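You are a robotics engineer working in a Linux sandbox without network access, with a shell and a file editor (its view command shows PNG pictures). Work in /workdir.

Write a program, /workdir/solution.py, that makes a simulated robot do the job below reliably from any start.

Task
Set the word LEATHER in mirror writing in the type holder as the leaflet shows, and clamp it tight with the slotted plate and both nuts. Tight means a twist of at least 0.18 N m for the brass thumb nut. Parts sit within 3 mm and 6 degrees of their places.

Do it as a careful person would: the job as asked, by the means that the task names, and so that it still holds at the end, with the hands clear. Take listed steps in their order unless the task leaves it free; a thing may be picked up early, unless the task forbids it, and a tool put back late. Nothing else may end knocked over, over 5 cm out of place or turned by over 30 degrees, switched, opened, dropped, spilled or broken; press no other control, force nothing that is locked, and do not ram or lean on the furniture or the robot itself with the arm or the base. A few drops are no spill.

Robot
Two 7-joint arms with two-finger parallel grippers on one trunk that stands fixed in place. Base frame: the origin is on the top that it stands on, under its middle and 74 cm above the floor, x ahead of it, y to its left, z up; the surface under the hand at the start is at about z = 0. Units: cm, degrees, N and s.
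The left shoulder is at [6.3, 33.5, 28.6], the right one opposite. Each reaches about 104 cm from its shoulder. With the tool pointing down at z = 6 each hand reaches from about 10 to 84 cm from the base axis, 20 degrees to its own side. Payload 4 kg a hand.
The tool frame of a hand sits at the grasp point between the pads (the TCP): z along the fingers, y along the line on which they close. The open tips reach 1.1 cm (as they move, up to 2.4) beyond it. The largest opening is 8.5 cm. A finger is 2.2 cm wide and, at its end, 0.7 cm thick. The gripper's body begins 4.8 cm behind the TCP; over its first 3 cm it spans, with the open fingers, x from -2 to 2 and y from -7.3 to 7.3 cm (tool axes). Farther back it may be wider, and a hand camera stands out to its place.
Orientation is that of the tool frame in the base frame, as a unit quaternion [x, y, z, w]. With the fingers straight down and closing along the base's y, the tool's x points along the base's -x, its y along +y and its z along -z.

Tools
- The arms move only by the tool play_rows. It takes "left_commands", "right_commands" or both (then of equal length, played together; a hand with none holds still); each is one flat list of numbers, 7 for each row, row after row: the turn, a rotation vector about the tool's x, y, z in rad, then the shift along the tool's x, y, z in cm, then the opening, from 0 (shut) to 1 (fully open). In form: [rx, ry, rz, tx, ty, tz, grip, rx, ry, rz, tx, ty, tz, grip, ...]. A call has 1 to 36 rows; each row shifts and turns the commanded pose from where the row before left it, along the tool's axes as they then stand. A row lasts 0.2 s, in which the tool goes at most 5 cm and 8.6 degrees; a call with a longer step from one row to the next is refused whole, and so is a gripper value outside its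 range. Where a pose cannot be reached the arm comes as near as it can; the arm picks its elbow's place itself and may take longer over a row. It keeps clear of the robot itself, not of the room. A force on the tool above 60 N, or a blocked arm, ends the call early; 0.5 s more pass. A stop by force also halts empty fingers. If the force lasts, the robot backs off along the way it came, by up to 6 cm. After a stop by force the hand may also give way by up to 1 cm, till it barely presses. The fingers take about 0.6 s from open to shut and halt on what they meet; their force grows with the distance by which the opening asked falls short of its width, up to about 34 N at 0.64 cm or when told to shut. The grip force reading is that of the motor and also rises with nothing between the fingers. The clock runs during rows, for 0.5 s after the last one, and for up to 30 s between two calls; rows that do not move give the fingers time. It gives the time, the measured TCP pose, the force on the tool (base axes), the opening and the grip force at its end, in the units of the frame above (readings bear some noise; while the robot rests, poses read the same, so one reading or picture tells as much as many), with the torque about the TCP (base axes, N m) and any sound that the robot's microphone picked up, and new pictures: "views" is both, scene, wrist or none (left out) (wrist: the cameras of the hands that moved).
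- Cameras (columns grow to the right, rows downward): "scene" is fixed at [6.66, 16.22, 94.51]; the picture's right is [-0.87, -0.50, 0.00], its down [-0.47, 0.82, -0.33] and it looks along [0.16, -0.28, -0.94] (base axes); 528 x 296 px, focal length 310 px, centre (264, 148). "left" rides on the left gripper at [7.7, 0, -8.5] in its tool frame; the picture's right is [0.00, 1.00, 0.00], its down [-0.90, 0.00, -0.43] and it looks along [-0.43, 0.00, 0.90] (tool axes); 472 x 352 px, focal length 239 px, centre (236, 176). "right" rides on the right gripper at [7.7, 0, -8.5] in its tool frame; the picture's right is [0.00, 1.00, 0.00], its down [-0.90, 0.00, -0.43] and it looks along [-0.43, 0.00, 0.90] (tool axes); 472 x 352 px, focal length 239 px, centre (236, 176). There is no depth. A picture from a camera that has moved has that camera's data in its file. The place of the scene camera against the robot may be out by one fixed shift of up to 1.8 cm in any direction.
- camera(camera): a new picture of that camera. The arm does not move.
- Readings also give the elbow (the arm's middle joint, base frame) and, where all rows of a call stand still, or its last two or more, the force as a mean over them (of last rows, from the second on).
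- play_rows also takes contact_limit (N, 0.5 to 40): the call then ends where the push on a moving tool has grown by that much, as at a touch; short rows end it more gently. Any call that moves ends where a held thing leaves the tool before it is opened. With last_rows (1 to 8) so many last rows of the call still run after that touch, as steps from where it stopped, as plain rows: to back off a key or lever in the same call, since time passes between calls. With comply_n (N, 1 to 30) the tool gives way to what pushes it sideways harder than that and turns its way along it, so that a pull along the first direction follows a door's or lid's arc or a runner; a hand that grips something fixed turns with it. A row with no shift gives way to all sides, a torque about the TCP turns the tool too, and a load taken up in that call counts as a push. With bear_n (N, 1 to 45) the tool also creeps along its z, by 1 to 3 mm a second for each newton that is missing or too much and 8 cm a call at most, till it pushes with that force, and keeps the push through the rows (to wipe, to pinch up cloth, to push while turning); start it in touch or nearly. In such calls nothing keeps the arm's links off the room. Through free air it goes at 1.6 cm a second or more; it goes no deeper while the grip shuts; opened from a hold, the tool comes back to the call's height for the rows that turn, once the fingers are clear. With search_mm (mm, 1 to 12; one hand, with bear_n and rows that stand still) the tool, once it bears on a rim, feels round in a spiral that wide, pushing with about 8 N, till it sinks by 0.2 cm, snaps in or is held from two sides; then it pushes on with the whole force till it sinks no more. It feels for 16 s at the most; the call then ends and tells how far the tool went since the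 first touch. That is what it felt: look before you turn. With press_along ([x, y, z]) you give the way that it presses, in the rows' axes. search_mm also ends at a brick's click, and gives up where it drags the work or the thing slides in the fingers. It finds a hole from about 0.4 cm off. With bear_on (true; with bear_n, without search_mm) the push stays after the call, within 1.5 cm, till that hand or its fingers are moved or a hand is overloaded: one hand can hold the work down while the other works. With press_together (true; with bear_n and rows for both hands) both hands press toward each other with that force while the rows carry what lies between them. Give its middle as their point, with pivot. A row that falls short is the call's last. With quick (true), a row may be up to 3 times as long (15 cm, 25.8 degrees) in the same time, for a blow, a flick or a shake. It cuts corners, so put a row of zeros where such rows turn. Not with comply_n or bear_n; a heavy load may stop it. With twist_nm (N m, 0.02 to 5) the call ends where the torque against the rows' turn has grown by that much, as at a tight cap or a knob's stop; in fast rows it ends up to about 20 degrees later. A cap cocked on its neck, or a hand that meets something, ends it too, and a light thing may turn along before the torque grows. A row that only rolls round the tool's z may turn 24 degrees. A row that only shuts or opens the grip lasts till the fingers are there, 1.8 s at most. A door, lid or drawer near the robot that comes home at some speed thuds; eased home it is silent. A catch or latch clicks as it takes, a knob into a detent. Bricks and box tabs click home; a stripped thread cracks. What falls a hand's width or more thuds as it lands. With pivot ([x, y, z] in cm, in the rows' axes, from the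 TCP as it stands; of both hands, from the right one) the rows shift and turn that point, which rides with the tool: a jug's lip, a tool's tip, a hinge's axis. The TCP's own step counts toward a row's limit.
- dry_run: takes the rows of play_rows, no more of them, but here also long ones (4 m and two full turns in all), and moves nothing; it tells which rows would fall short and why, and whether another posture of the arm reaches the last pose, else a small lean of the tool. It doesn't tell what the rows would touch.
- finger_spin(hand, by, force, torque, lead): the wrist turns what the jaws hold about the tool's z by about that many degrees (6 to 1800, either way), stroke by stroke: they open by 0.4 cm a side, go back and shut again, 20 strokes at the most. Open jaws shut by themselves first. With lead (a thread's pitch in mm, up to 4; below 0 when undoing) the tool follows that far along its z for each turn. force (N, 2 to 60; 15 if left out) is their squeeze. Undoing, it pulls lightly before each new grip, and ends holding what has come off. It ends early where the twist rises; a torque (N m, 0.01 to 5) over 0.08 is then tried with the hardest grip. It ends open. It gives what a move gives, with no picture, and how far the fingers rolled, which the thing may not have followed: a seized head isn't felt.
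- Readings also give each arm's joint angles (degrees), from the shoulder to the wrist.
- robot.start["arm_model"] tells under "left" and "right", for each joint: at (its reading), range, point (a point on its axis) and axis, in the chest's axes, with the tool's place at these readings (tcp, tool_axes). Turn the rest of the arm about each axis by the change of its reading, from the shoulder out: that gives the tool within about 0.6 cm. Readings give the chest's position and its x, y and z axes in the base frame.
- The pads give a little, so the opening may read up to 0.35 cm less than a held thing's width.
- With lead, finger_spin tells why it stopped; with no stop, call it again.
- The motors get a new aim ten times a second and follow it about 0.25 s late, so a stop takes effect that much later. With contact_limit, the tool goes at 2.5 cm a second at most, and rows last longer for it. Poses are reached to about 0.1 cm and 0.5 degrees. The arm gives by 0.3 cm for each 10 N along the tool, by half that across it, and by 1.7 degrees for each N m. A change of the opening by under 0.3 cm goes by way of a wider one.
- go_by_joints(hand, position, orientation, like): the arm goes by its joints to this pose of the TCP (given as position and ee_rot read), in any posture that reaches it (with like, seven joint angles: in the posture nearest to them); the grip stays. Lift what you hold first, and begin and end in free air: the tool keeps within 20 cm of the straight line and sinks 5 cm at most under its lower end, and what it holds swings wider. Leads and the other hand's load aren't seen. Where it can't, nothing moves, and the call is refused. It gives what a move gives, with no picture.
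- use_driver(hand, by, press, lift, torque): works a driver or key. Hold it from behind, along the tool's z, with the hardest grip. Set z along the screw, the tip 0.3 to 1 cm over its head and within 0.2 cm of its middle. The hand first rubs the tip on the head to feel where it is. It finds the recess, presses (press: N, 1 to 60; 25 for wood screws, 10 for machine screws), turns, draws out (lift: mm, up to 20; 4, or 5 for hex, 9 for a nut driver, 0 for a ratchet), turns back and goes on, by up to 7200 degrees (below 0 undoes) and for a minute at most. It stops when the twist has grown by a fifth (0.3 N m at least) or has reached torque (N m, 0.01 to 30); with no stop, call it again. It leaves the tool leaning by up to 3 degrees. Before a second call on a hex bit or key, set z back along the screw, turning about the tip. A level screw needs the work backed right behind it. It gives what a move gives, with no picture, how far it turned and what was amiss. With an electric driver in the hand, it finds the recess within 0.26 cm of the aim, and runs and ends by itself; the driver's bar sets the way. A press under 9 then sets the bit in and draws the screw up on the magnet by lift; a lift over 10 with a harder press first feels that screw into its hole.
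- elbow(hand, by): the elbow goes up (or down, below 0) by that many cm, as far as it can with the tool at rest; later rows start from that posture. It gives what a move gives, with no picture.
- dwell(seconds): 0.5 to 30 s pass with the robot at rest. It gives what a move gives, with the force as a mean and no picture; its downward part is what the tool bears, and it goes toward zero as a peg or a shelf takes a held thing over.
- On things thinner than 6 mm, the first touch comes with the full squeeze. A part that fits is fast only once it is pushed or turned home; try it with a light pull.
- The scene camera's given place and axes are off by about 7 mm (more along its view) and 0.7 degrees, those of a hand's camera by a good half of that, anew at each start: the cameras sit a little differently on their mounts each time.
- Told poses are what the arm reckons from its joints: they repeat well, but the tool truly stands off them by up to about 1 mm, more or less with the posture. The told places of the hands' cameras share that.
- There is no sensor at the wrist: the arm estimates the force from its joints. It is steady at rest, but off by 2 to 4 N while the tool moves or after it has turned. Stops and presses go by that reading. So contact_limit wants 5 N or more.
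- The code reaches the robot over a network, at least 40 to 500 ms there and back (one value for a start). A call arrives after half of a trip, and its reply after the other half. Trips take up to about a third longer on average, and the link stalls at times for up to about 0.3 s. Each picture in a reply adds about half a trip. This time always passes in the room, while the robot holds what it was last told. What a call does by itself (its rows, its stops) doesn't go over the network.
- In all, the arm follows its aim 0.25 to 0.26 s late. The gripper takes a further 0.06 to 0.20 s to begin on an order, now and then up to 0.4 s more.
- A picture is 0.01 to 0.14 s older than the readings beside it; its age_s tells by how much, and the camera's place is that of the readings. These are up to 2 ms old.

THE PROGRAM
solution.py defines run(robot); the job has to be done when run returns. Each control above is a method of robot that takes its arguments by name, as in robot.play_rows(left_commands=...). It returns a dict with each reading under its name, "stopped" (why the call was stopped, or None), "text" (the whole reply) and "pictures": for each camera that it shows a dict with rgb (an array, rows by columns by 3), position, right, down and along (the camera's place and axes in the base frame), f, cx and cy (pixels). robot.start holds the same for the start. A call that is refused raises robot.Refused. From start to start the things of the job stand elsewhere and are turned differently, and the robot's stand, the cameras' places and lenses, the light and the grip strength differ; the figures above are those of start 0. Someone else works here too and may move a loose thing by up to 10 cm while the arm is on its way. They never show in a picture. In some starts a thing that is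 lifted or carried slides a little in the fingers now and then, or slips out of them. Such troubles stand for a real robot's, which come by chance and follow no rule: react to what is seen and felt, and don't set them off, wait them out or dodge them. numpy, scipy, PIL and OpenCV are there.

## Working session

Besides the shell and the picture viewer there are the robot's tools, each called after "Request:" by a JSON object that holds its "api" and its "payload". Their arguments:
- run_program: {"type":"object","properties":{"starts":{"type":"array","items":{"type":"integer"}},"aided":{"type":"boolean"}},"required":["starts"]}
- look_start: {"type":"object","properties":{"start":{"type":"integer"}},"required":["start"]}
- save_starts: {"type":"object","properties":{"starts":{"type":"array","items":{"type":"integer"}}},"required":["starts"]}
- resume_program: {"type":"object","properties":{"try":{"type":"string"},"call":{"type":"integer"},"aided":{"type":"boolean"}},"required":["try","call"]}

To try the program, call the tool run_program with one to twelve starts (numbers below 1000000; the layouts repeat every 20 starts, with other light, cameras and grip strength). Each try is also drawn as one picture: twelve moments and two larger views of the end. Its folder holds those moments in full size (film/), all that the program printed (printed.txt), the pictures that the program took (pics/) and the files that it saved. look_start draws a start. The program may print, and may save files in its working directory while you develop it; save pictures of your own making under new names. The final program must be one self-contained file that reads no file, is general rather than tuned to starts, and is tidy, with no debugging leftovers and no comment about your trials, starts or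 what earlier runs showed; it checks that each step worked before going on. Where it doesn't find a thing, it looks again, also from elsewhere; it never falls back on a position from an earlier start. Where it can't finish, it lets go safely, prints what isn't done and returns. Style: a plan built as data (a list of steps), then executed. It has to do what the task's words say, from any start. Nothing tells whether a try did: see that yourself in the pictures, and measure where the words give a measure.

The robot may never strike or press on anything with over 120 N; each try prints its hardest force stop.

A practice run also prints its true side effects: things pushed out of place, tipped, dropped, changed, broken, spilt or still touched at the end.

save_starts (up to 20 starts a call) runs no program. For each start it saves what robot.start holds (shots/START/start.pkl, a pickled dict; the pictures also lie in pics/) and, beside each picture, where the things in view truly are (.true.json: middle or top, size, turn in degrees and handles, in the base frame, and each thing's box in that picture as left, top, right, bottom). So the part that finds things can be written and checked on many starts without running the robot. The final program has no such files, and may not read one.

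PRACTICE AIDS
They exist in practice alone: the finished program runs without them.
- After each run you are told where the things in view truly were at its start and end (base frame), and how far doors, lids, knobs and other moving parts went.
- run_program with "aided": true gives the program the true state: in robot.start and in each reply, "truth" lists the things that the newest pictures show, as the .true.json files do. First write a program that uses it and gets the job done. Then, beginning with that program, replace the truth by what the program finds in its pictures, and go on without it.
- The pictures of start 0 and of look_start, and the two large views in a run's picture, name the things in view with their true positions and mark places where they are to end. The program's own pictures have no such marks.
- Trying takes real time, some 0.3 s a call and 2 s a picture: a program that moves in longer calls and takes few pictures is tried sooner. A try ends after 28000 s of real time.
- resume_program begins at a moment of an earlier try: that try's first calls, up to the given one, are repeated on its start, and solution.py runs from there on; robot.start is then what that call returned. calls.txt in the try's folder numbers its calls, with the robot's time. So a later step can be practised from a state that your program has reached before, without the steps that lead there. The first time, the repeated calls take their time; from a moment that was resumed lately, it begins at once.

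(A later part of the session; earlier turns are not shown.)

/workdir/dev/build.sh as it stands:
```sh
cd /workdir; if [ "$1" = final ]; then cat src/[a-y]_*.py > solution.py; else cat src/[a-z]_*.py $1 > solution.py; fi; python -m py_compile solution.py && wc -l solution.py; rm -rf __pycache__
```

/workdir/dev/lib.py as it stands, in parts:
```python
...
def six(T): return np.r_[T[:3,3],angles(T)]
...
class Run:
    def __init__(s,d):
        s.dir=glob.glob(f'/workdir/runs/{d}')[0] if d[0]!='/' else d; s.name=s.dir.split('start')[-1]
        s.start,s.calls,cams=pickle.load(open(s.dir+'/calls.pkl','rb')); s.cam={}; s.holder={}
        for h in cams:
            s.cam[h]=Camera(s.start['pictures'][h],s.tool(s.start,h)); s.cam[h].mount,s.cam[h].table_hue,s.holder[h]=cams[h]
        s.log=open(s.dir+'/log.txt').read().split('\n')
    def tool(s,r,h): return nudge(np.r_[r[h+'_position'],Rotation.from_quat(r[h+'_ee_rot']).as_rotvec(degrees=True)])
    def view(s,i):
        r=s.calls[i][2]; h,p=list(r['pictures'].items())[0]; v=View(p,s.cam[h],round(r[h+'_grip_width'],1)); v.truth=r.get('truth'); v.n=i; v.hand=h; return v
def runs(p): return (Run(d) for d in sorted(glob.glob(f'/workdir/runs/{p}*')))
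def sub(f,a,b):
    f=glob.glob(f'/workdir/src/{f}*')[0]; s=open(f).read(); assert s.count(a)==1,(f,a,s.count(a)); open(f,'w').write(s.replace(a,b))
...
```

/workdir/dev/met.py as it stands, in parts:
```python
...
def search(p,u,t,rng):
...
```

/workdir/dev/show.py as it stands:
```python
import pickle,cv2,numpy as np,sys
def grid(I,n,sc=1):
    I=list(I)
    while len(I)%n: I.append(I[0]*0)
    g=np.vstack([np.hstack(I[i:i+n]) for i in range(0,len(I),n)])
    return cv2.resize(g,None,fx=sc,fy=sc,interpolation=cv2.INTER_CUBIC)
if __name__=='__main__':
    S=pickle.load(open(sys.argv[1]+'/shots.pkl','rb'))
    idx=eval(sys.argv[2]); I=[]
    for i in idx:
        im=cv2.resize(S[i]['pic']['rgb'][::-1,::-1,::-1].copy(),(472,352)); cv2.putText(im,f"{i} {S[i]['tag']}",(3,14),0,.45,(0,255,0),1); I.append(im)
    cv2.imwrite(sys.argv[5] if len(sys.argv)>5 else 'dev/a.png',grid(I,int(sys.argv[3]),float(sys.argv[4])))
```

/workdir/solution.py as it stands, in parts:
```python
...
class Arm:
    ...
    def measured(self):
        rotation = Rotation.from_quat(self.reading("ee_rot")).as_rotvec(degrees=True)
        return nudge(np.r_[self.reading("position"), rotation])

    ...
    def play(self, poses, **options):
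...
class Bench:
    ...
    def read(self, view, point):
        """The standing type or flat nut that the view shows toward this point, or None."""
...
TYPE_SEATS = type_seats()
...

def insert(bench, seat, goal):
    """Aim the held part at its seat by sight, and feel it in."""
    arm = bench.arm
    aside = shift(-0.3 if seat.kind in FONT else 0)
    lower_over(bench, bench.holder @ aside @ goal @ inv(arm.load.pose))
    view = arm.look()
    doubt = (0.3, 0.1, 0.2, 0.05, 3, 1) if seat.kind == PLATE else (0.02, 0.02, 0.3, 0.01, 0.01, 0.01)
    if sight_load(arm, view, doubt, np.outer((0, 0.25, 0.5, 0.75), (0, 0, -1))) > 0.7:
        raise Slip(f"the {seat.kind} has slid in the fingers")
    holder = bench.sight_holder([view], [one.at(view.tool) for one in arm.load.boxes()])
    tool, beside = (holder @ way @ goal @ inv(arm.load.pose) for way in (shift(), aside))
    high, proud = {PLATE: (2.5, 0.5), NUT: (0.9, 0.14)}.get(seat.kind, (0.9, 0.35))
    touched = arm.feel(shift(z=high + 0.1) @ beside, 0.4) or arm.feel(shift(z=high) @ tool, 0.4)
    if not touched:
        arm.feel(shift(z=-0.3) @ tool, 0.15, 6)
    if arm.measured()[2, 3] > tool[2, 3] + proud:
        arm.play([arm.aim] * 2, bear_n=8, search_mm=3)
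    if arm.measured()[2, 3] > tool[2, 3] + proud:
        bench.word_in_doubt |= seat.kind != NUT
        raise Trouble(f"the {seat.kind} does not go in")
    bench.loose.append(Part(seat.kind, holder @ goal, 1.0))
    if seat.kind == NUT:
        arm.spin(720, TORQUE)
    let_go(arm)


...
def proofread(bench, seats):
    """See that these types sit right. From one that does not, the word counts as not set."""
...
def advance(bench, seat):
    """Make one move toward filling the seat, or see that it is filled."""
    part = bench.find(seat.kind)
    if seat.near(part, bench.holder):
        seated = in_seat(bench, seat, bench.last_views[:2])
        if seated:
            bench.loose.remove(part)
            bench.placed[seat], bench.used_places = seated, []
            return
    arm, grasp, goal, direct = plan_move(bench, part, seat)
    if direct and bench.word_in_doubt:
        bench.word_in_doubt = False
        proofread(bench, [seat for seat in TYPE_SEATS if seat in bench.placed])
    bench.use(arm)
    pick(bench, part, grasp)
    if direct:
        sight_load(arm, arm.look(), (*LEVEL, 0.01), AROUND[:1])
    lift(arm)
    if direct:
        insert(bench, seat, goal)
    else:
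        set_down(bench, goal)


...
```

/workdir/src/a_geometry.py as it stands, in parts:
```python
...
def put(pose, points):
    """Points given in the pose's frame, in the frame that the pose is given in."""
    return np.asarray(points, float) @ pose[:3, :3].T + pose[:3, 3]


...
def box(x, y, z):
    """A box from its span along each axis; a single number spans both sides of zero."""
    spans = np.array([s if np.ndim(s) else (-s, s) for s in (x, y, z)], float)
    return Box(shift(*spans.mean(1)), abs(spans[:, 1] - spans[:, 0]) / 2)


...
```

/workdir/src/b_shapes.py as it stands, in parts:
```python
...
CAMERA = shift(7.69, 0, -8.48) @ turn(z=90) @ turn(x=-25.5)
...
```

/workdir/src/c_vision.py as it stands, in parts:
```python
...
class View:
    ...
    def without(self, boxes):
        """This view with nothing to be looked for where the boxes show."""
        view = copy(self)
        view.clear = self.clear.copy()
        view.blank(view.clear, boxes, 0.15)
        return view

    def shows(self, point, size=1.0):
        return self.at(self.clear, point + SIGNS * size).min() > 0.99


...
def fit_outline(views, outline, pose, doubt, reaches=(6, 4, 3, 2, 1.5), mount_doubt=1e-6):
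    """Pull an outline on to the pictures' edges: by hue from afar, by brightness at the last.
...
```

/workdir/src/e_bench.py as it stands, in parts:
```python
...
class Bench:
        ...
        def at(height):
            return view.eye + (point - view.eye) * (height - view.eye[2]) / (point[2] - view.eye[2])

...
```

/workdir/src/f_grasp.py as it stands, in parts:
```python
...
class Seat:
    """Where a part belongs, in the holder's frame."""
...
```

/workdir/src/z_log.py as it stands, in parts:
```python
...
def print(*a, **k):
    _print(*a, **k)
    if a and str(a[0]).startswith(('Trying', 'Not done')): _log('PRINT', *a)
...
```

```bash
cd /workdir; grep -B3 -A2 "REFUSED" runs/016_start158/log.txt | cut -c1-220 | head -50; grep -h "bear_n" runs/016_*/log.txt | cut -c1-230
```

```text
222     truth e typ[18.1, 35.1, 1.4]-101.0/0
226 > set_down  <38.01 32.53 0.00 y118.6>
226  route  [18.9, 35.0, 5.8] [37.3, 32.1, 3.8] -> [] (0.1s)
227  REFUSED go_by_joints [37.3, 32.1, 9.3] [-0.2, 1.0, 0.0, 0.2] [69.8, 57.1, 0.0, 57.4, 16.7, 51.3, 130.0] it found no way there; nothing moved
229  REFUSED go_by_joints [37.3, 32.1, 10.3] [-0.2, 1.0, 0.0, 0.2] [69.8, 56.4, 0.0, 56.9, 16.5, 52.5, 130.4] it found no way there; nothing moved
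231  REFUSED go_by_joints [37.3, 32.1, 12.8] [-0.2, 1.0, 0.0, 0.2] [69.8, 54.9, 0.0, 55.3, 15.9, 55.5, 131.5] it found no way there; nothing moved
233  REFUSED go_by_joints [37.3, 32.1, 16.8] [-0.2, 1.0, 0.0, 0.2] [69.8, 52.9, 0.0, 52.1, 15.0, 60.6, 133.2] it found no way there; nothing moved
234  REFUSED go_by_joints [35.6, 14.1, 19.9] [-0.2, 1.0, 0.0, 0.2] [64.0, 28.4, 0.0, 93.6, 16.9, 42.8, 133.7] it found no way there; nothing moved
235  REFUSED go_by_joints [35.6, 14.1, 19.9] [-0.2, 1.0, 0.0, 0.2] [64.0, 28.4, 0.0, 93.6, 16.9, 42.8, 133.7] it found no way there; nothing moved
236  REFUSED go_by_joints [35.6, 14.1, 19.9] [-0.2, 1.0, 0.0, 0.2] [64.0, 28.4, 0.0, 93.6, 16.9, 42.8, 133.7] it found no way there; nothing moved
237  REFUSED go_by_joints [35.6, 14.1, 19.9] [-0.2, 1.0, 0.0, 0.2] [64.0, 28.4, 0.0, 93.6, 16.9, 42.8, 133.7] it found no way there; nothing moved
238  REFUSED go_by_joints [35.6, 14.1, 19.9] [-0.2, 1.0, 0.0, 0.2] [64.0, 28.4, 0.0, 93.6, 16.9, 42.8, 133.7] it found no way there; nothing moved
242  play_rows {'contact_limit': 6} [37.3, 32.2, 4.0] [-0.5, -0.5, 1.0] 1.32 [stopped in row 9 (right hand): the force on the tool changed by as muc]
251  settled  [V248 V250] E<38.01 32.53 0.00 y118.6> -> E<37.93 32.43 0.00 y118.8> (0.1s)
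318  play_rows {'bear_n': 8, 'search_mm': 3} [19.9, 4.4, 4.5] [0.3, 0.1, -1.8] 4.00 [the right tool went since the first touch: [-0.2, 0.02, -1.73] stopped in row 2 (right hand): it sank and bears again, or is held fro]
323  play_rows {'bear_n': 8, 'search_mm': 3} [20.0, 9.6, 5.2] [0.9, -3.0, 8.0] 1.80 [the right tool went since the first touch: [-0.05, 0.06, 0.0]]
361  play_rows {'bear_n': 8, 'search_mm': 3} [19.9, 4.4, 5.8] [-0.2, 0.3, -1.8] 4.00 [the right tool went since the first touch: [-0.17, 0.05, -0.66] stopped in row 2 (right hand): it sank and bears again, or is held fro]
336  play_rows {'bear_n': 8, 'search_mm': 3} [30.1, -4.0, 6.2] [1.8, -0.7, -0.3] 2.47 [the right tool went since the first touch: [0.02, -0.02, -0.08] stopped in row 2 (right hand): it sank and bears again, or is held fro]
366  play_rows {'bear_n': 8, 'search_mm': 3} [30.0, 13.2, 6.1] [8.6, 0.3, 10.4] 2.40 [the right tool went since the first touch: [-0.16, -0.23, -0.49]]
```

```bash
cd /workdir; for s in 145 154 156 159; do echo == $s; grep -A22 "PRINT.*slipped" runs/016_start$s/log.txt | grep "PRINT\|examine\|plan_move\|in_seat\|TROUBLE" | cut -c1-200; done
```

```text
== 145
173 PRINT Trying to set the H type: the H slipped out of the fingers
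184 examine  H<38.28 20.02 -0.14 y75.0> -> H<38.32 20.04 0.00 y75.2> (0.3s)
184 plan_move  H<38.32 20.04 0.00 y75.2> Seat(H -1.31) -> [left Grasp(<0.45 0.00 3.57 y0.0v> w1.8 o3.4 c0.85) <-1.31 0.00 1.60 y180.0> True] (0.1s)
208 examine  H<25.02 0.87 1.60 y90.2> -> H<25.06 0.83 1.56 y90.7> (0.2s)
208 in_seat  Seat(H -1.31) [V205 V207] -> H<-1.26 0.03 1.55 y0.6> (0.1s)
212 examine  E<41.03 -13.70 0.09 y-117.6> -> E<41.09 -13.78 0.00 y-117.3> (0.3s)
329 PRINT Trying to start the right nut: the nut slipped out of the fingers
340 examine  nut<25.57 -17.62 0.01 y0.0> -> nut<25.54 -17.59 0.00 y-0.0> (0.1s)
340 plan_move  nut<25.54 -17.59 0.00 y-0.0> Seat(nut 8.60) -> [left Grasp(<0.00 0.00 2.74 y0.0v> w2.5 o4.1 c1.65) <8.60 0.00 3.37 y30.0> True] (0.5s)
362 examine  nut<25.06 -9.03 3.37 y-59.9> -> nut<25.03 -9.03 3.22 y-59.9> (0.1s)
362 in_seat  Seat(nut 8.60) [V359 V361] -> nut<8.60 0.00 3.21 y-0.0> (0.1s)
366 examine  nut<30.95 -29.32 0.03 y-0.0> -> nut<30.94 -29.30 0.00 y-0.0> (0.4s)
== 154
218 PRINT Trying to set the E type: the E slipped out of the fingers
229 examine  E<22.50 -14.52 0.05 y21.5> -> E<22.45 -14.53 0.00 y21.1> (0.4s)
229 plan_move  E<22.45 -14.53 0.00 y21.1> Seat(E -2.77) -> [left Grasp(<-0.60 0.00 3.57 y0.0v> w1.8 o3.4 c0.98) <-2.77 0.00 1.60 y0.0> True] (0.2s)
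253 examine  E<29.89 7.25 1.60 y-89.9> -> E<29.86 7.21 1.65 y-89.9> (0.2s)
253 in_seat  Seat(E -2.77) [V250 V252] -> E<-2.70 -0.02 1.64 y0.0> (0.1s)
356 PRINT Trying to start the left nut: the nut slipped out of the fingers
367 examine  nut<19.58 2.84 0.03 y-0.0> -> nut<19.63 2.85 0.00 y-0.0> (0.1s)
367 plan_move  nut<19.63 2.85 0.00 y-0.0> Seat(nut -8.60) -> [left Grasp(<0.00 0.00 2.74 y0.0v> w2.5 o4.1 c1.65) <-8.60 0.00 3.37 y45.0> True] (0.8s)
391 examine  nut<29.86 13.09 3.37 y-44.9> -> nut<29.86 13.11 3.20 y-44.9> (0.2s)
391 in_seat  Seat(nut -8.60) [V388 V390] -> nut<-8.62 -0.03 3.21 y-0.0> (0.1s)
== 156
299 PRINT Trying to start the right nut: the nut slipped out of the fingers
311 examine  nut<44.62 -11.39 0.05 y-0.0> -> nut<44.62 -11.39 0.00 y-0.0> (0.1s)
311 plan_move  nut<44.62 -11.39 0.00 y-0.0> Seat(nut 8.60) -> [right Grasp(<0.00 0.00 2.74 y0.0v> w2.5 o4.1 c1.65) <8.60 0.00 3.37 y135.0> True] (0.3s)
335 examine  nut<30.11 -4.01 3.37 y44.9> -> nut<30.09 -4.05 3.21 y44.9> (0.2s)
335 in_seat  Seat(nut 8.60) [V332 V334] -> nut<8.63 -0.03 3.22 y-0.0> (0.1s)
== 159
138 PRINT Trying to set the T type: the T slipped out of the fingers
149 examine  T<43.02 -16.91 -0.09 y-71.0> -> T<42.99 -16.94 0.00 y-71.0> (0.4s)
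149 plan_move  T<42.99 -16.94 0.00 y-71.0> Seat(T 0.20) -> [left Grasp(<-0.55 0.00 3.57 y0.0v> w1.8 o3.4 c0.93) <0.20 0.00 1.60 y0.0> True] (0.3s)
176 examine  T<30.06 4.38 1.60 y-89.8> -> T<30.13 4.41 1.59 y-89.7> (0.2s)
176 in_seat  Seat(T 0.20) [V173 V175] -> T<0.16 0.03 1.58 y0.1> (0.1s)
```

```bash
cd /workdir/dev; cat > calib.py <<'EOF'
from lib import *
for r in runs(sys.argv[1]):
    for h in ('left','right'):
        n=[int(l.split()[0]) for l in r.log if f'calibrated {h}' in l]
        if not n: continue
        n=n[0]; H=r.holder[h]; m0=r.cam[h].mount.copy()
        idx=[i for i,c in enumerate(r.calls) if not isinstance(c[2],str) and h in c[2].get('pictures',{})]
        cal=[i for i in idx if i<n]
        V=[r.view(i) for i in idx if r.calls[i][2][h+'_grip_width']>8]
        V=[v for v in V if v.shows(H[:3,3],2) and norm(v.eye-H[:3,3])<45]
        word=[box(10,2,(2.2,4.5)).at(H)]
        V=[v if v.n<n and h=='left' else v.without([box(5.3,1.3,(1.6,4.5)).at(H)]) for v in V]
        pl=[int(l.split()[0]) for l in r.log if 'STEP start the right nut' in l][0]
        V=[v for v in V if v.n<pl-6]
        pose,share=fit_outline(V,holder_outline,H,(1,1,.03,.03,.03,3),(4,3,2,1.5,1.5),.4)
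        d=inv(m0)@r.cam[h].mount
        # error at the grasp point and 8 cm below
        pts=np.array([[0,0,2.],[0,0,9]]); e=put(CAMERA@m0@inv(CAMERA@r.cam[h].mount),pts)-pts
        print(r.name,h,len(cal),len(V),'share %.2f'%share,six(m0),six(r.cam[h].mount),'err',e[0],e[1],'dH',(pose-H)[:2,3])
EOF
timeout 560 python calib.py 016
```

```text
140 left 9 30 share 0.82 [ 0.07 -0.2   0.01  0.23  0.44  0.38] [ 0.08 -0.25  0.01  0.13  0.38  0.43] err [-0.02  0.   -0.  ] [-0.01  0.   -0.  ] dH [0.01 0.01]
140 right 5 5 share 0.93 [ 0.28 -0.14 -0.2  -0.15 -0.1   0.04] [ 0.29 -0.15 -0.21 -0.16 -0.13  0.07] err [-0.01 -0.    0.  ] [-0.  0.  0.] dH [ 0. -0.]
141 left 9 15 share 0.84 [-0.36 -0.26 -0.11  0.08 -0.23 -0.05] [-0.38 -0.27 -0.1   0.06 -0.18 -0.09] err [ 0.    0.   -0.01] [ 0.01 -0.   -0.01] dH [0.01 0.01]
141 right 5 21 share 0.91 [ 0.63  0.04  1.19 -0.6   0.36  0.1 ] [ 0.62  0.04  1.21 -0.6   0.37  0.05] err [ 0.01  0.   -0.02] [ 0.01  0.   -0.02] dH [ 0.   -0.01]
145 left 9 26 share 0.83 [-0.09  0.03 -0.37 -0.29  0.48 -0.16] [-0.08 -0.01 -0.33 -0.37  0.44 -0.13] err [-0.   -0.   -0.04] [ 0.01  0.   -0.04] dH [0. 0.]
145 right 5 5 share 0.87 [ 0.34 -0.27 -0.69 -0.08 -0.27 -0.25] [ 0.35 -0.28 -0.7  -0.12 -0.29 -0.3 ] err [-0.01 -0.01  0.01] [-0.   -0.    0.01] dH [ 0. -0.]
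147 left 9 20 share 0.80 [-0.45 -0.41 -0.03 -0.39  0.23 -0.58] [-0.45 -0.35  0.03 -0.29  0.2  -0.47] err [ 0.07  0.01 -0.05] [ 0.06  0.01 -0.05] dH [-0.01 -0.01]
147 right 5 14 share 0.89 [-0.03 -0.01 -0.02  0.41 -0.5   0.25] [-0.14  0.17  0.06  0.75 -0.28  0.13] err [ 0.13  0.05 -0.03] [ 0.09  0.04 -0.03] dH [ 0.02 -0.01]
148 left 9 27 share 0.83 [ 0.07 -0.18 -0.77  0.47  0.2  -0.3 ] [ 0.11 -0.26 -0.72  0.35  0.1  -0.3 ] err [-0.02 -0.02 -0.06] [-0.   -0.01 -0.06] dH [0.01 0.  ]
148 right 5 8 share 0.89 [ 0.02  0.12 -0.22 -0.28  0.11  0.26] [ 0.02  0.08 -0.22 -0.38  0.14  0.14] err [-0.02 -0.01 -0.  ] [-0. -0. -0.] dH [ 0.   -0.01]
150 left 9 13 share 0.84 [-0.41  0.19  0.06 -0.39  0.22  0.2 ] [-0.41  0.16  0.06 -0.45  0.21  0.24] err [-0.01 -0.   -0.01] [-0.01 -0.   -0.01] dH [ 0.01 -0.  ]
150 right 5 18 share 0.88 [ 0.5  -0.22  0.53 -0.29  0.07 -0.07] [ 0.49 -0.22  0.57 -0.3   0.11 -0.14] err [ 0.02 -0.   -0.03] [ 0.02 -0.   -0.03] dH [ 0.   -0.01]
154 left 9 20 share 0.79 [-0.25 -0.27  0.27  0.01  0.31 -0.06] [-0.24 -0.32  0.33 -0.12  0.27 -0.01] err [ 0.    0.   -0.06] [ 0.02  0.   -0.06] dH [-0.    0.02]
154 right 5 15 share 0.90 [ 0.07 -0.06 -0.13  0.25  0.38  0.07] [-0.01 -0.07 -0.07  0.25  0.6  -0.12] err [ 0.02  0.02 -0.06] [ 0.02  0.   -0.06] dH [0.02 0.01]
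155 left 9 28 share 0.88 [-0.64 -0.13  0.1  -0.2  -0.05  0.1 ] [-0.61 -0.13  0.12 -0.21 -0.1   0.18] err [ 0.02 -0.01 -0.02] [ 0.02 -0.01 -0.02] dH [0.   0.01]
155 right 5 5 share 0.92 [ 0.2   0.16  0.23  0.15 -0.    0.3 ] [ 0.21  0.19  0.23  0.23 -0.07  0.45] err [0.01 0.01 0.  ] [0.   0.01 0.  ] dH [-0.  0.]
156 left 9 24 share 0.81 [-0.02 -0.38 -0.21  0.14  0.54 -0.11] [ 0.01 -0.42 -0.16  0.05  0.43 -0.04] err [ 0.   -0.01 -0.05] [ 0.01 -0.   -0.05] dH [0.   0.01]
156 right 5 5 share 0.87 [ 0.25 -0.09  0.33 -0.01 -0.45  0.  ] [ 0.26 -0.09  0.33 -0.   -0.48  0.05] err [-0. -0. -0.] [-0.  0. -0.] dH [-0. -0.]
157 left 9 11 share 0.77 [ 0.12  0.04  0.59 -0.02 -0.01  0.08] [ 0.14  0.04  0.61 -0.02 -0.05 -0.03] err [ 0.01 -0.02 -0.02] [ 0.01 -0.01 -0.02] dH [0.01 0.  ]
157 right 5 17 share 0.90 [-0.08 -0.09  0.97 -0.19 -0.56  0.27] [-0.07  0.03  1.   -0.01 -0.5  -0.06] err [ 0.09 -0.03 -0.01] [ 0.07 -0.02 -0.01] dH [ 0.   -0.01]
158 left 9 23 share 0.76 [-0.1   0.11 -0.09 -0.03  0.46 -0.47] [-0.09  0.08 -0.09 -0.13  0.43 -0.47] err [-0.01 -0.01 -0.  ] [ 0.01 -0.   -0.  ] dH [0.01 0.01]
158 right 5 14 share 0.90 [-0.31  0.4   1.02 -0.27 -0.31 -0.11] [-0.28  0.48  1.05 -0.1  -0.35 -0.19] err [ 0.05 -0.02 -0.01] [ 0.03 -0.01 -0.01] dH [ 0.01 -0.  ]
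159 left 9 20 share 0.83 [ 0.03  0.21 -0.28  0.11  0.45 -0.4 ] [ 0.03  0.22 -0.22  0.11  0.39 -0.22] err [ 0.04  0.01 -0.05] [ 0.04  0.01 -0.05] dH [ 0.   -0.01]
159 right 5 15 share 0.79 [ 0.   -0.39  0.33  0.19 -0.45  0.21] [-0.01 -0.35  0.39  0.26 -0.4   0.19] err [ 0.04 -0.   -0.05] [ 0.04 -0.   -0.05] dH [ 0.01 -0.02]
```

```bash
cd /workdir/dev; cat > plates.py <<'EOF'
from lib import *
import re
for r in list(runs('015'))+list(runs('016')):
    for j,l in enumerate(r.log):
        if '> insert  Seat(plate' in l:
            L=[x for x in r.log[j:j+8] if ' load V' in x]; Hh=[x for x in r.log[j:j+8] if ' holder [' in x]
            if not L: continue
            n=int(re.search(r'V(\d+)',L[0]).group(1)); v=r.view(n); h=v.hand
            print(r.name,h,L[0].split('plate')[1][:75],Hh[0].split(']')[1],'cal',r.holder[h][:2,3],'|',*[np.array(r.calls[i][2][h+'_position']) for i in (n+1,n+2)], 'SEARCH' if 'bear_n' in r.calls[n+3][1] else '')
EOF
python plates.py | cut -c1-230
```

```text
122 left <0.04 -0.02 2.30 y-0.0 t0.6v> at <29.93 -0.45 5.51 y-89.6 t0.8> moved 0.04  <29.95 -0.48 -0.00 y-89.9> cal [29.92 -0.49] | [29.89 -0.47  7.16] [29.88 -0.49  7.1 ] 
123 left <-0.06 0.00 2.43 y0.0 t0.3v> at <29.95 4.63 5.42 y-89.9 t0.6> moved 0.10  <29.97 4.54 0.00 y-89.8> cal [29.98  4.55] | [29.98  4.46  7.25] [30.01  4.45  7.19] 
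124 left <-0.09 0.02 2.37 y-0.1 t0.2v> at <30.10 -5.52 5.44 y-89.7 t0.3> moved 0.05  <30.05 -5.49 0.00 y-90.1> cal [30.07 -5.51] | [30.09 -5.52  7.25] [30.09 -5.53  7.16] 
126 right <0.00 -0.01 2.39 y0.1 t0.4v> at <25.19 -0.52 5.48 y89.8 t0.3> moved 0.05  <25.07 -0.63 0.00 y-90.1> cal [25.08 -0.63] | [24.9  -0.73  7.2 ] [24.92 -0.73  7.08] 
127 right <-0.03 -0.03 2.40 y0.2 t0.5v> at <20.16 4.30 5.48 y89.5 t0.4> moved 0.07  <20.05 4.33 0.00 y-90.3> cal [20.06  4.34] | [19.97  4.3   7.15] [19.98  4.32  7.1 ] 
127 right <-0.03 -0.03 2.56 y180.0 t0.3v> at <20.16 4.31 5.48 y-90.2 t0.5> moved 0.13  <20.06 4.34 0.00 y-90.3> cal [20.06  4.34] | [19.97  4.32  7.32] [19.98  4.34  7.13] 
128 left <-0.02 -0.00 2.37 y-0.0 t0.4v> at <30.12 4.43 5.47 y-89.9 t0.3> moved 0.03  <30.08 4.42 0.00 y-90.1> cal [30.08  4.4 ] | [30.08  4.38  7.19] [30.08  4.4   7.12] 
129 right <-0.01 0.00 2.33 y0.1 t0.1v> at <30.17 4.61 5.54 y89.8 t0.3> moved 0.02  <30.11 4.53 0.00 y-90.1> cal [30.11  4.54] | [29.96  4.44  7.12] [29.97  4.45  7.03] 
131 right <0.04 -0.01 2.33 y0.1 t0.7v> at <29.65 4.41 5.46 y90.4 t0.9> moved 0.04  <29.79 4.46 -0.00 y-89.6> cal [29.78  4.48] | [29.91  4.45  7.14] [29.94  4.49  7.08] 
132 left <-0.04 0.01 2.38 y-0.1 t0.2v> at <30.06 4.63 5.50 y-90.1 t0.2> moved 0.03  <30.03 4.58 0.00 y-89.9> cal [30.02  4.57] | [30.05  4.53  7.21] [30.03  4.53  7.09] 
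132 left <-0.06 0.01 2.47 y179.8 t0.1v> at <30.05 4.65 5.50 y90.1 t0.3> moved 0.03  <30.02 4.58 0.00 y-89.9> cal [30.02  4.57] | [29.94  4.43  7.31] [30.05  4.45  7.16] 
133 right <-0.02 -0.00 2.37 y0.1 t0.5v> at <30.21 4.70 5.46 y89.5 t0.6> moved 0.04  <30.08 4.60 -0.00 y-90.1> cal [30.07  4.6 ] | [29.91  4.44  7.18] [29.92  4.49  7.13] 
137 right <0.05 0.03 2.34 y-0.1 t0.8v> at <19.83 4.39 5.47 y90.1 t0.9> moved 0.08  <19.95 4.38 0.00 y-89.9> cal [19.95  4.39] | [20.03  4.36  7.22] [20.03  4.37  7.07] 
138 right <0.00 -0.02 2.29 y0.2 t0.9v> at <20.24 4.57 5.58 y89.6 t0.9> moved 0.06  <20.10 4.49 0.00 y-90.0> cal [20.11  4.5 ] | [20.01  4.34  7.09] [19.98  4.36  7.  ] 
140 right <-0.02 0.00 2.36 y-0.0 t0.6v> at <24.77 4.32 5.37 y89.7 t0.4> moved 0.03  <24.91 4.41 -0.00 y-90.0> cal [24.9   4.42] | [25.03  4.52  7.3 ] [25.04  4.52  7.18] 
141 right <-0.00 -0.04 2.31 y-0.1 t0.6v> at <30.09 4.68 5.56 y90.2 t0.4> moved 0.03  <30.00 4.62 0.00 y-89.9> cal [30.    4.62] | [29.92  4.52  7.09] [29.93  4.51  7.  ] 
145 right <0.02 -0.01 2.28 y0.2 t0.2v> at <24.67 -0.58 5.48 y89.5 t0.2> moved 0.06  <24.79 -0.60 0.00 y-90.2> cal [24.81 -0.59] | [24.88 -0.71  7.17] [24.91 -0.65  7.1 ] 
147 right <-0.02 0.02 2.47 y0.0 t0.5v> at <19.95 4.69 5.01 y89.7 t0.6> moved 0.13  <20.00 4.59 0.00 y-90.2> cal [19.99  4.61] | [20.02  4.46  7.38] [20.03  4.49  7.25] 
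148 left <0.04 -0.01 2.33 y0.3v> at <30.03 4.48 5.52 y-90.0 t0.1> moved 0.02  <30.00 4.49 0.00 y-90.0> cal [30.02  4.48] | [30.01  4.52  7.15] [30.    4.53  7.07] 
150 right <-0.01 -0.05 2.44 y0.1v> at <29.99 4.33 5.34 y89.9 t0.1> moved 0.11  <29.97 4.47 0.00 y-90.1> cal [30.    4.47] | [30.01  4.59  7.33] [30.01  4.62  7.25] 
154 left <0.04 0.01 2.38 y0.2 t0.2v> at <29.87 4.55 5.44 y-89.9 t0.3> moved 0.05  <29.89 4.50 0.00 y-89.9> cal [29.89  4.5 ] | [29.92  4.54  7.24] [29.94  4.56  7.14] 
155 right <-0.04 -0.00 2.37 y0.0 t0.2v> at <30.25 4.73 5.53 y89.9 t0.2> moved 0.04  <30.16 4.60 -0.00 y-89.9> cal [30.14  4.6 ] | [30.05  4.47  7.12] [30.06  4.48  7.07] 
156 right <-0.08 0.02 2.41 y0.2 t0.2v> at <30.13 4.67 5.43 y89.7 t0.3> moved 0.07  <30.10 4.57 0.00 y-90.1> cal [30.1   4.59] | [30.04  4.51  7.23] [30.04  4.55  7.12] 
157 right <0.25 -0.04 2.16 y0.1 t0.3v> at <20.10 5.05 5.70 y89.7 t0.3> moved 0.32  <20.01 4.67 0.00 y-90.3> cal [20.06  4.66] | [20.07  4.27  6.94] [20.06  4.3   6.85] 
158 right <0.05 -0.01 2.38 y-0.1 t0.8v> at <19.95 4.73 5.41 y89.8 t0.6> moved 0.12  <20.03 4.52 -0.00 y-90.0> cal [20.    4.54] | [20.06  4.29  7.19] [20.06  4.33  7.15] 
158 right <-0.00 -0.01 2.46 y-0.4 t0.8v> at <19.96 4.56 5.24 y90.5 t0.8> moved 0.13  <20.04 4.52 -0.00 y-90.0> cal [20.    4.54] | [20.14  4.35  7.42] [20.04  4.4   7.35] 
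159 right <-0.01 0.00 2.39 y0.0 t0.1v> at <29.78 4.64 5.35 y89.7 t0.2> moved 0.05  <29.88 4.58 0.00 y-90.1> cal [29.9  4.6] | [30.05  4.53  7.27] [30.03  4.54  7.22] 
```

```bash
cd /workdir; grep -B12 -A8 "^323.*bear_n" runs/016_start158/log.txt | cut -c1-230; echo; grep -B9 -A6 "^366.*bear_n" runs/016_start159/log.txt | cut -c1-230; echo; grep -B6 -A1 "^336.*bear_n" runs/016_start159/log.txt | cut -c1-230
```

```text
302 examine  R<34.00 -17.47 0.00 y-38.1> -> R<33.99 -17.53 0.00 y-37.7> (0.3s)
302 plan_move  R<33.99 -17.53 0.00 y-37.7> Seat(R -4.29) -> [right Grasp(<-0.50 0.00 3.57 y0.0v> w1.8 o3.4 c0.89) <-4.29 0.00 1.60 y0.0> True] (0.2s)
302 > pick  R<33.99 -17.53 0.00 y-37.7> Grasp(<-0.50 0.00 3.57 y0.0v> w1.8 o3.4 c0.89)
305     truth r typ[33.9, -17.5, 1.4]-37.0/0
308    truth r typ[33.9, -17.5, 1.4]-37.0/0
309 load V308 R<0.52 -0.01 3.58 y0.0v> at <34.02 -17.64 -0.09 y-37.5 t0.1> moved 0.03
310 > insert  Seat(R -4.29) <-4.29 0.00 1.60 y0.0>
310  route  [33.6, -17.3, 5.5] [20.0, 9.6, 5.2] -> [[17.0, -3.5, 0.0], [9.0, 12.5, 0.0], [17.0, 12.5, 0.0]] (0.1s)
319     truth r typ[19.9, 9.0, 6.6]-90.0/0
320  load V319 R<0.56 -0.01 3.55 y0.0v> at <19.96 8.83 5.17 y-90.2 t0.1> moved 0.05
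320  holder [V319] <20.03 4.55 0.00 y-90.0>
322  play_rows {'contact_limit': 6} [20.1, 9.6, 5.6] [0.6, -1.4, 1.0] 1.80 [stopped in row 7 (right hand): the force on the tool changed by as muc]
323  play_rows {'bear_n': 8, 'search_mm': 3} [20.0, 9.6, 5.2] [0.9, -3.0, 8.0] 1.80 [the right tool went since the first touch: [-0.05, 0.06, 0.0]]
331  settled  [V328 V330] R<20.03 8.83 1.60 y-90.0> -> R<19.97 8.80 1.56 y-90.1> (0.1s)
331 examine  R<20.03 8.83 1.60 y-90.0> -> R<19.97 8.80 1.56 y-90.1> (0.2s)
331  holder [V328 V330] <20.02 4.50 0.00 y-90.0>
331  settled  [V328 V330] R<20.02 8.79 1.60 y-90.0> -> R<19.96 8.81 1.53 y-90.4> (0.1s)
331 in_seat  Seat(R -4.29) [V328 V330] -> R<-4.30 -0.06 1.53 y-0.4> (0.1s)
331 STEP proofread the word t 714.40
335  holder [V332 V334] <20.04 4.50 0.00 y-90.0>
335  settled  [V332 V334] L<20.04 -0.03 1.60 y-90.0> -> L<20.02 -0.13 1.50 y-89.8> (0.1s)

352     truth brass[36.0, -17.4, 0.6]31.0/0
355    truth brass[36.0, -17.4, 0.6]31.0/1
356 load V355 nut<-0.13 0.01 2.74 y0.0v> at <35.83 -17.32 -0.08 y-0.0 t0.1> moved 0.13
357 > insert  Seat(nut -8.60) <-8.60 0.00 3.37 y150.0>
357  route  [36.0, -17.3, 4.7] [30.0, 13.3, 6.1] -> [[22.9, -7.4, 0.0], [22.9, 12.6, 0.0]] (0.2s)
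362     truth brass[30.0, 13.2, 6.0]90.0/1
363  load V362 nut<-0.13 0.01 2.75 y0.0v> at <29.80 13.19 5.38 y59.7 t0.1> moved 0.01
363  holder [V362] <29.89 4.59 -0.00 y-90.1>
365  play_rows {'contact_limit': 6} [30.1, 13.4, 6.6] [1.7, 0.2, 1.7] 2.52 [stopped in row 6 (right hand): the force on the tool changed by as muc]
366  play_rows {'bear_n': 8, 'search_mm': 3} [30.0, 13.2, 6.1] [8.6, 0.3, 10.4] 2.40 [the right tool went since the first touch: [-0.16, -0.23, -0.49]]
367  finger_spin {'hand': 'right', 'by': 720, 'force': 15, 'torque': 0.26, 'lead': 1} [30.0, 13.1, 5.9] [-0.6, 1.3, 1.8] 3.65 [fingers rolled: 720.0 strokes: 5]
375  settled  [V372 V374] nut<29.90 13.19 3.37 y59.9> -> nut<29.90 13.13 3.24 y59.9> (0.0s)
375 examine  nut<29.90 13.19 3.37 y59.9> -> nut<29.90 13.13 3.24 y59.9> (0.2s)
375  holder [V372 V374] <29.92 4.58 0.00 y-90.0>
375  settled  [V372 V374] nut<29.93 13.18 3.37 y-90.0> -> nut<29.90 13.13 3.24 y-90.0> (0.0s)
375 in_seat  Seat(nut -8.60) [V372 V374] -> nut<-8.55 -0.03 3.23 y-0.0> (0.1s)

328 > insert  Seat(nut 8.60) <8.60 0.00 3.37 y135.0>
328  route  [40.9, -10.3, 4.8] [29.9, -4.0, 6.1] -> [[30.9, -11.4, 0.0]] (0.2s)
332     truth brass[29.8, -4.0, 6.0]146.0/0
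333  load V332 nut<-0.05 0.00 2.74 y0.0v> at <29.76 -3.97 5.46 y44.7 t0.3> moved 0.01
333  holder [V332] <29.91 4.59 0.00 y-90.1>
335  play_rows {'contact_limit': 6} [30.1, -4.0, 6.3] [-0.1, -1.5, 0.1] 2.52 [stopped in row 8 (right hand): the force on the tool changed by as muc]
336  play_rows {'bear_n': 8, 'search_mm': 3} [30.1, -4.0, 6.2] [1.8, -0.7, -0.3] 2.47 [the right tool went since the first touch: [0.02, -0.02, -0.08] stopped in row 2 (right hand): it sank and bears again, or is held fro]
337  finger_spin {'hand': 'right', 'by': 720, 'force': 15, 'torque': 0.26, 'lead': 1} [30.0, -4.1, 6.1] [1.3, 0.5, 1.1] 3.72 [fingers rolled: 720.0 strokes: 5]
```

```bash
cd /workdir/dev; python - <<'EOF'
from lib import *
sub('g_','''    if arm.measured()[2, 3] > tool[2, 3] + proud:
        arm.play([arm.aim] * 2, bear_n=8, search_mm=3)
    if arm.measured()[2, 3] > tool[2, 3] + proud:
''','''    if not work_down(arm, tool[2, 3] + proud):
''')
sub('g_','''def insert(bench, seat, goal):''','''def work_down(arm, height):
    """Feel round for as long as that sinks the held part. Gives whether it came this low."""
    before = np.inf
    while height < arm.measured()[2, 3] < before - 0.15:
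        before = arm.measured()[2, 3]
        arm.play([arm.aim] * 2, bear_n=8, search_mm=3)
    return arm.measured()[2, 3] <= height


def insert(bench, seat, goal):''')
sub('g_','proofread(bench, [seat for seat in TYPE_SEATS if seat in bench.placed])','proofread(bench, [filled for filled in TYPE_SEATS if filled in bench.placed])')
EOF
cd ..; sh dev/build.sh final; python -m pyflakes solution.py 2>&1 | head; awk 'length>100' solution.py | wc -l; awk 'length>105' solution.py | wc -l; awk 'length>110{print FILENAME": "FNR": "length}' src/[a-y]*.py
python - <<'EOF'
import ast,re,collections
s=open('/workdir/solution.py').read(); t=ast.parse(s)
words=collections.Counter(re.findall(r'[A-Za-z_]\w*',s))
names=set()
for n in ast.walk(t):
    if isinstance(n,(ast.FunctionDef,ast.ClassDef)): names.add(n.name)
    elif isinstance(n,ast.Name) and isinstance(n.ctx,ast.Store): names.add(n.id)
    elif isinstance(n,ast.Attribute) and isinstance(n.ctx,ast.Store): names.add(n.attr)
    elif isinstance(n,ast.alias): names.add(n.asname or n.name)
print([n for n in names if words[n]<2])
for f in ast.walk(t):
    if isinstance(f,ast.FunctionDef):
        loads={n.id for n in ast.walk(f) if isinstance(n,ast.Name) and isinstance(n.ctx,ast.Load)}
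        st={n.id for n in ast.walk(f) if isinstance(n,ast.Name) and isinstance(n.ctx,ast.Store)}|{a.arg for a in f.args.args}
        if st-loads-{'_','self'}: print(f.name,st-loads-{'_','self'})
EOF
```

```text
1883 solution.py
python3.13: No module named pyflakes
39
9
['run']
```

```bash
cd /workdir/src; awk 'length>100{print substr(FILENAME,1,1)FNR":"$0}' [a-y]*.py
```

```text
b101:    return np.vstack([surface(fingers[:4], 0.6), surface(fingers[4:], 1.5), surface(body, 2.5), *wrist])
b120:    near, far, mouth = (NUT_HEIGHT, NUT_BOSS, NUT_HEIGHT) if eye[2] > 0 else (NUT_BOSS, NUT_HEIGHT, 0)
c74:        rays = np.c_[(pixels - self.centre) / self.focal, np.ones(len(pixels))] @ self.pose[:3, :3].T
c159:            moved = [view.pixels(put(seen(view, state + step), points)) for step in np.eye(12) / 1e3]
c190:        return light - basis @ gains if gains[1] > 0.01 else np.ones(len(light)) / np.sqrt(len(light))
c214:    halves = {kind: (0.85, 0.85) if kind == NUT else (FONT[kind][0] / 2 - 0.03, 0.85) for kind in kinds}
c272:    upright, overturned = (fit_outline([view], nut_outline, pose @ way, (0.3, 0.3, 0.2, 0.01, 0.01, 0.01),
c314:            moved = Part(part.kind, shift(*part.middle) @ nudge(step) @ shift(*-part.middle) @ part.pose)
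c370:    pose, share = fit_outline([view], holder_outline, pose @ shift(z=-1.5), (1, 1, 0.5, 0.3, 0.3, 4))
c451:        keys, looks = sift.detectAndCompute(view.light.astype(np.uint8), view.clear.astype(np.uint8))
d88:        joints = np.array([sense * bearing, 20, 0, 100, 0, 60, sense * wrap(heading(pose) - bearing)])
d115:                rows += np.r_[np.radians(angles(step)), step[:3, 3], self.opening / WIDE_OPEN].tolist()
d151:            raise Trouble(f"the {self.hand} arm did not get where it was sent: {stopped or 'fell short'}")
e62:        """How much room the arm's links have beyond what they need, if the elbow may drift so far."""
e131:            over = np.any([one.distance(ways + (0, 0, 1.5)) < 3 for one in boxes + MAST[:1]], axis=0)
e140:        """Bring the held part over this pose of the tool, round other things rather than over them."""
e167:        poses = [flat(x, y * side, z, yaw * side) @ turn(y=-lift) @ DOWN for x, y, z, yaw, lift in places]
e175:                above = flat(*point[:2], point[2] + height + lift, heading(arm.aim @ DOWN) + yaw) @ DOWN
e195:            poses = [pose for pose in poses if self.effort(arm, pose, hand_points(WIDE_OPEN)) < np.inf]
e213:        return pose if share > 0.5 and apart(pose[:3, 3], self.holder[:3, 3]) < 0.35 else self.holder
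e242:                 and apart(other.middle, part.middle) < {PLATE: np.inf, SPOT: 2}.get(other.kind, 1.2)]
e254:                    and part.seen_from < limit * norm(view.eye - part.middle) for one in part.boxes()]
e285:            pose = refit(views, part, (0.5, 0.5, 0.5, 0.01, 0.01, 8), np.outer((-0.6, 0, 0.6, 1.2), sight))
e302:            if part is thing or part.kind in (SPOT, STRANGER, PLATE) or apart(part.middle, thing.middle) > 6:
e364:        part, views = self.examine_plate(thing) if thing.kind == PLATE else self.examine_brass(thing)
e389:        """A freshly measured part: one astray on the holder, one of this kind, or one that may be."""
f20:        """The like poses in which the part can be put in, with the tool here in the part's frame."""
f71:    for depth, offset in product((1.6, 1.1, 0.8, 0.45, 0.35), np.r_[0, offsets, np.negative(offsets)]):
f98:    """For each attitude of the tool, the grasp that best keeps clear of the things round the part."""
f139:    cost = norm((spots - part.middle)[:, :2], axis=1) + 8 * strain - 5 * room.clip(0, 7) - 100 * bare
f163:    if lean(attitude @ grasp.tool @ DOWN) > 62 or put(attitude @ grasp.tool, bulk)[:, 2].min() < 0.03:
f170:        if (clearance(put(pose, points), things) > 0.8 and bench.effort(arm, pose @ grasp.tool, bulk) < np.inf
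f200:    if part.kind == seat.kind and not part.rough and lean(part.pose) < 1 and part.clear_of(props, 0.5):
f201:        options += [(grasp.cost, grasp, None) for grasp in grasps_for(bench, part, [0], seat.ways_in)]
f203:        options += [(grasp.cost + extra, grasp, attitude) for extra, attitude in attitudes(part, grasp)]
g94:    doubt = (0.3, 0.1, 0.2, 0.05, 3, 1) if seat.kind == PLATE else (0.02, 0.02, 0.3, 0.01, 0.01, 0.01)
g139:                    bench.loose.append(Part(later.kind, bench.holder @ bench.placed.pop(later).pose, 1.0))
g262:        bench.word_in_doubt |= PLATE_SEAT not in bench.placed and not lost.clear_of(bench.placed_boxes(), 7)
g290:    print("Not done: " + "; ".join(step[0] for step in undone) if undone else "LEATHER is set and clamped.")
```

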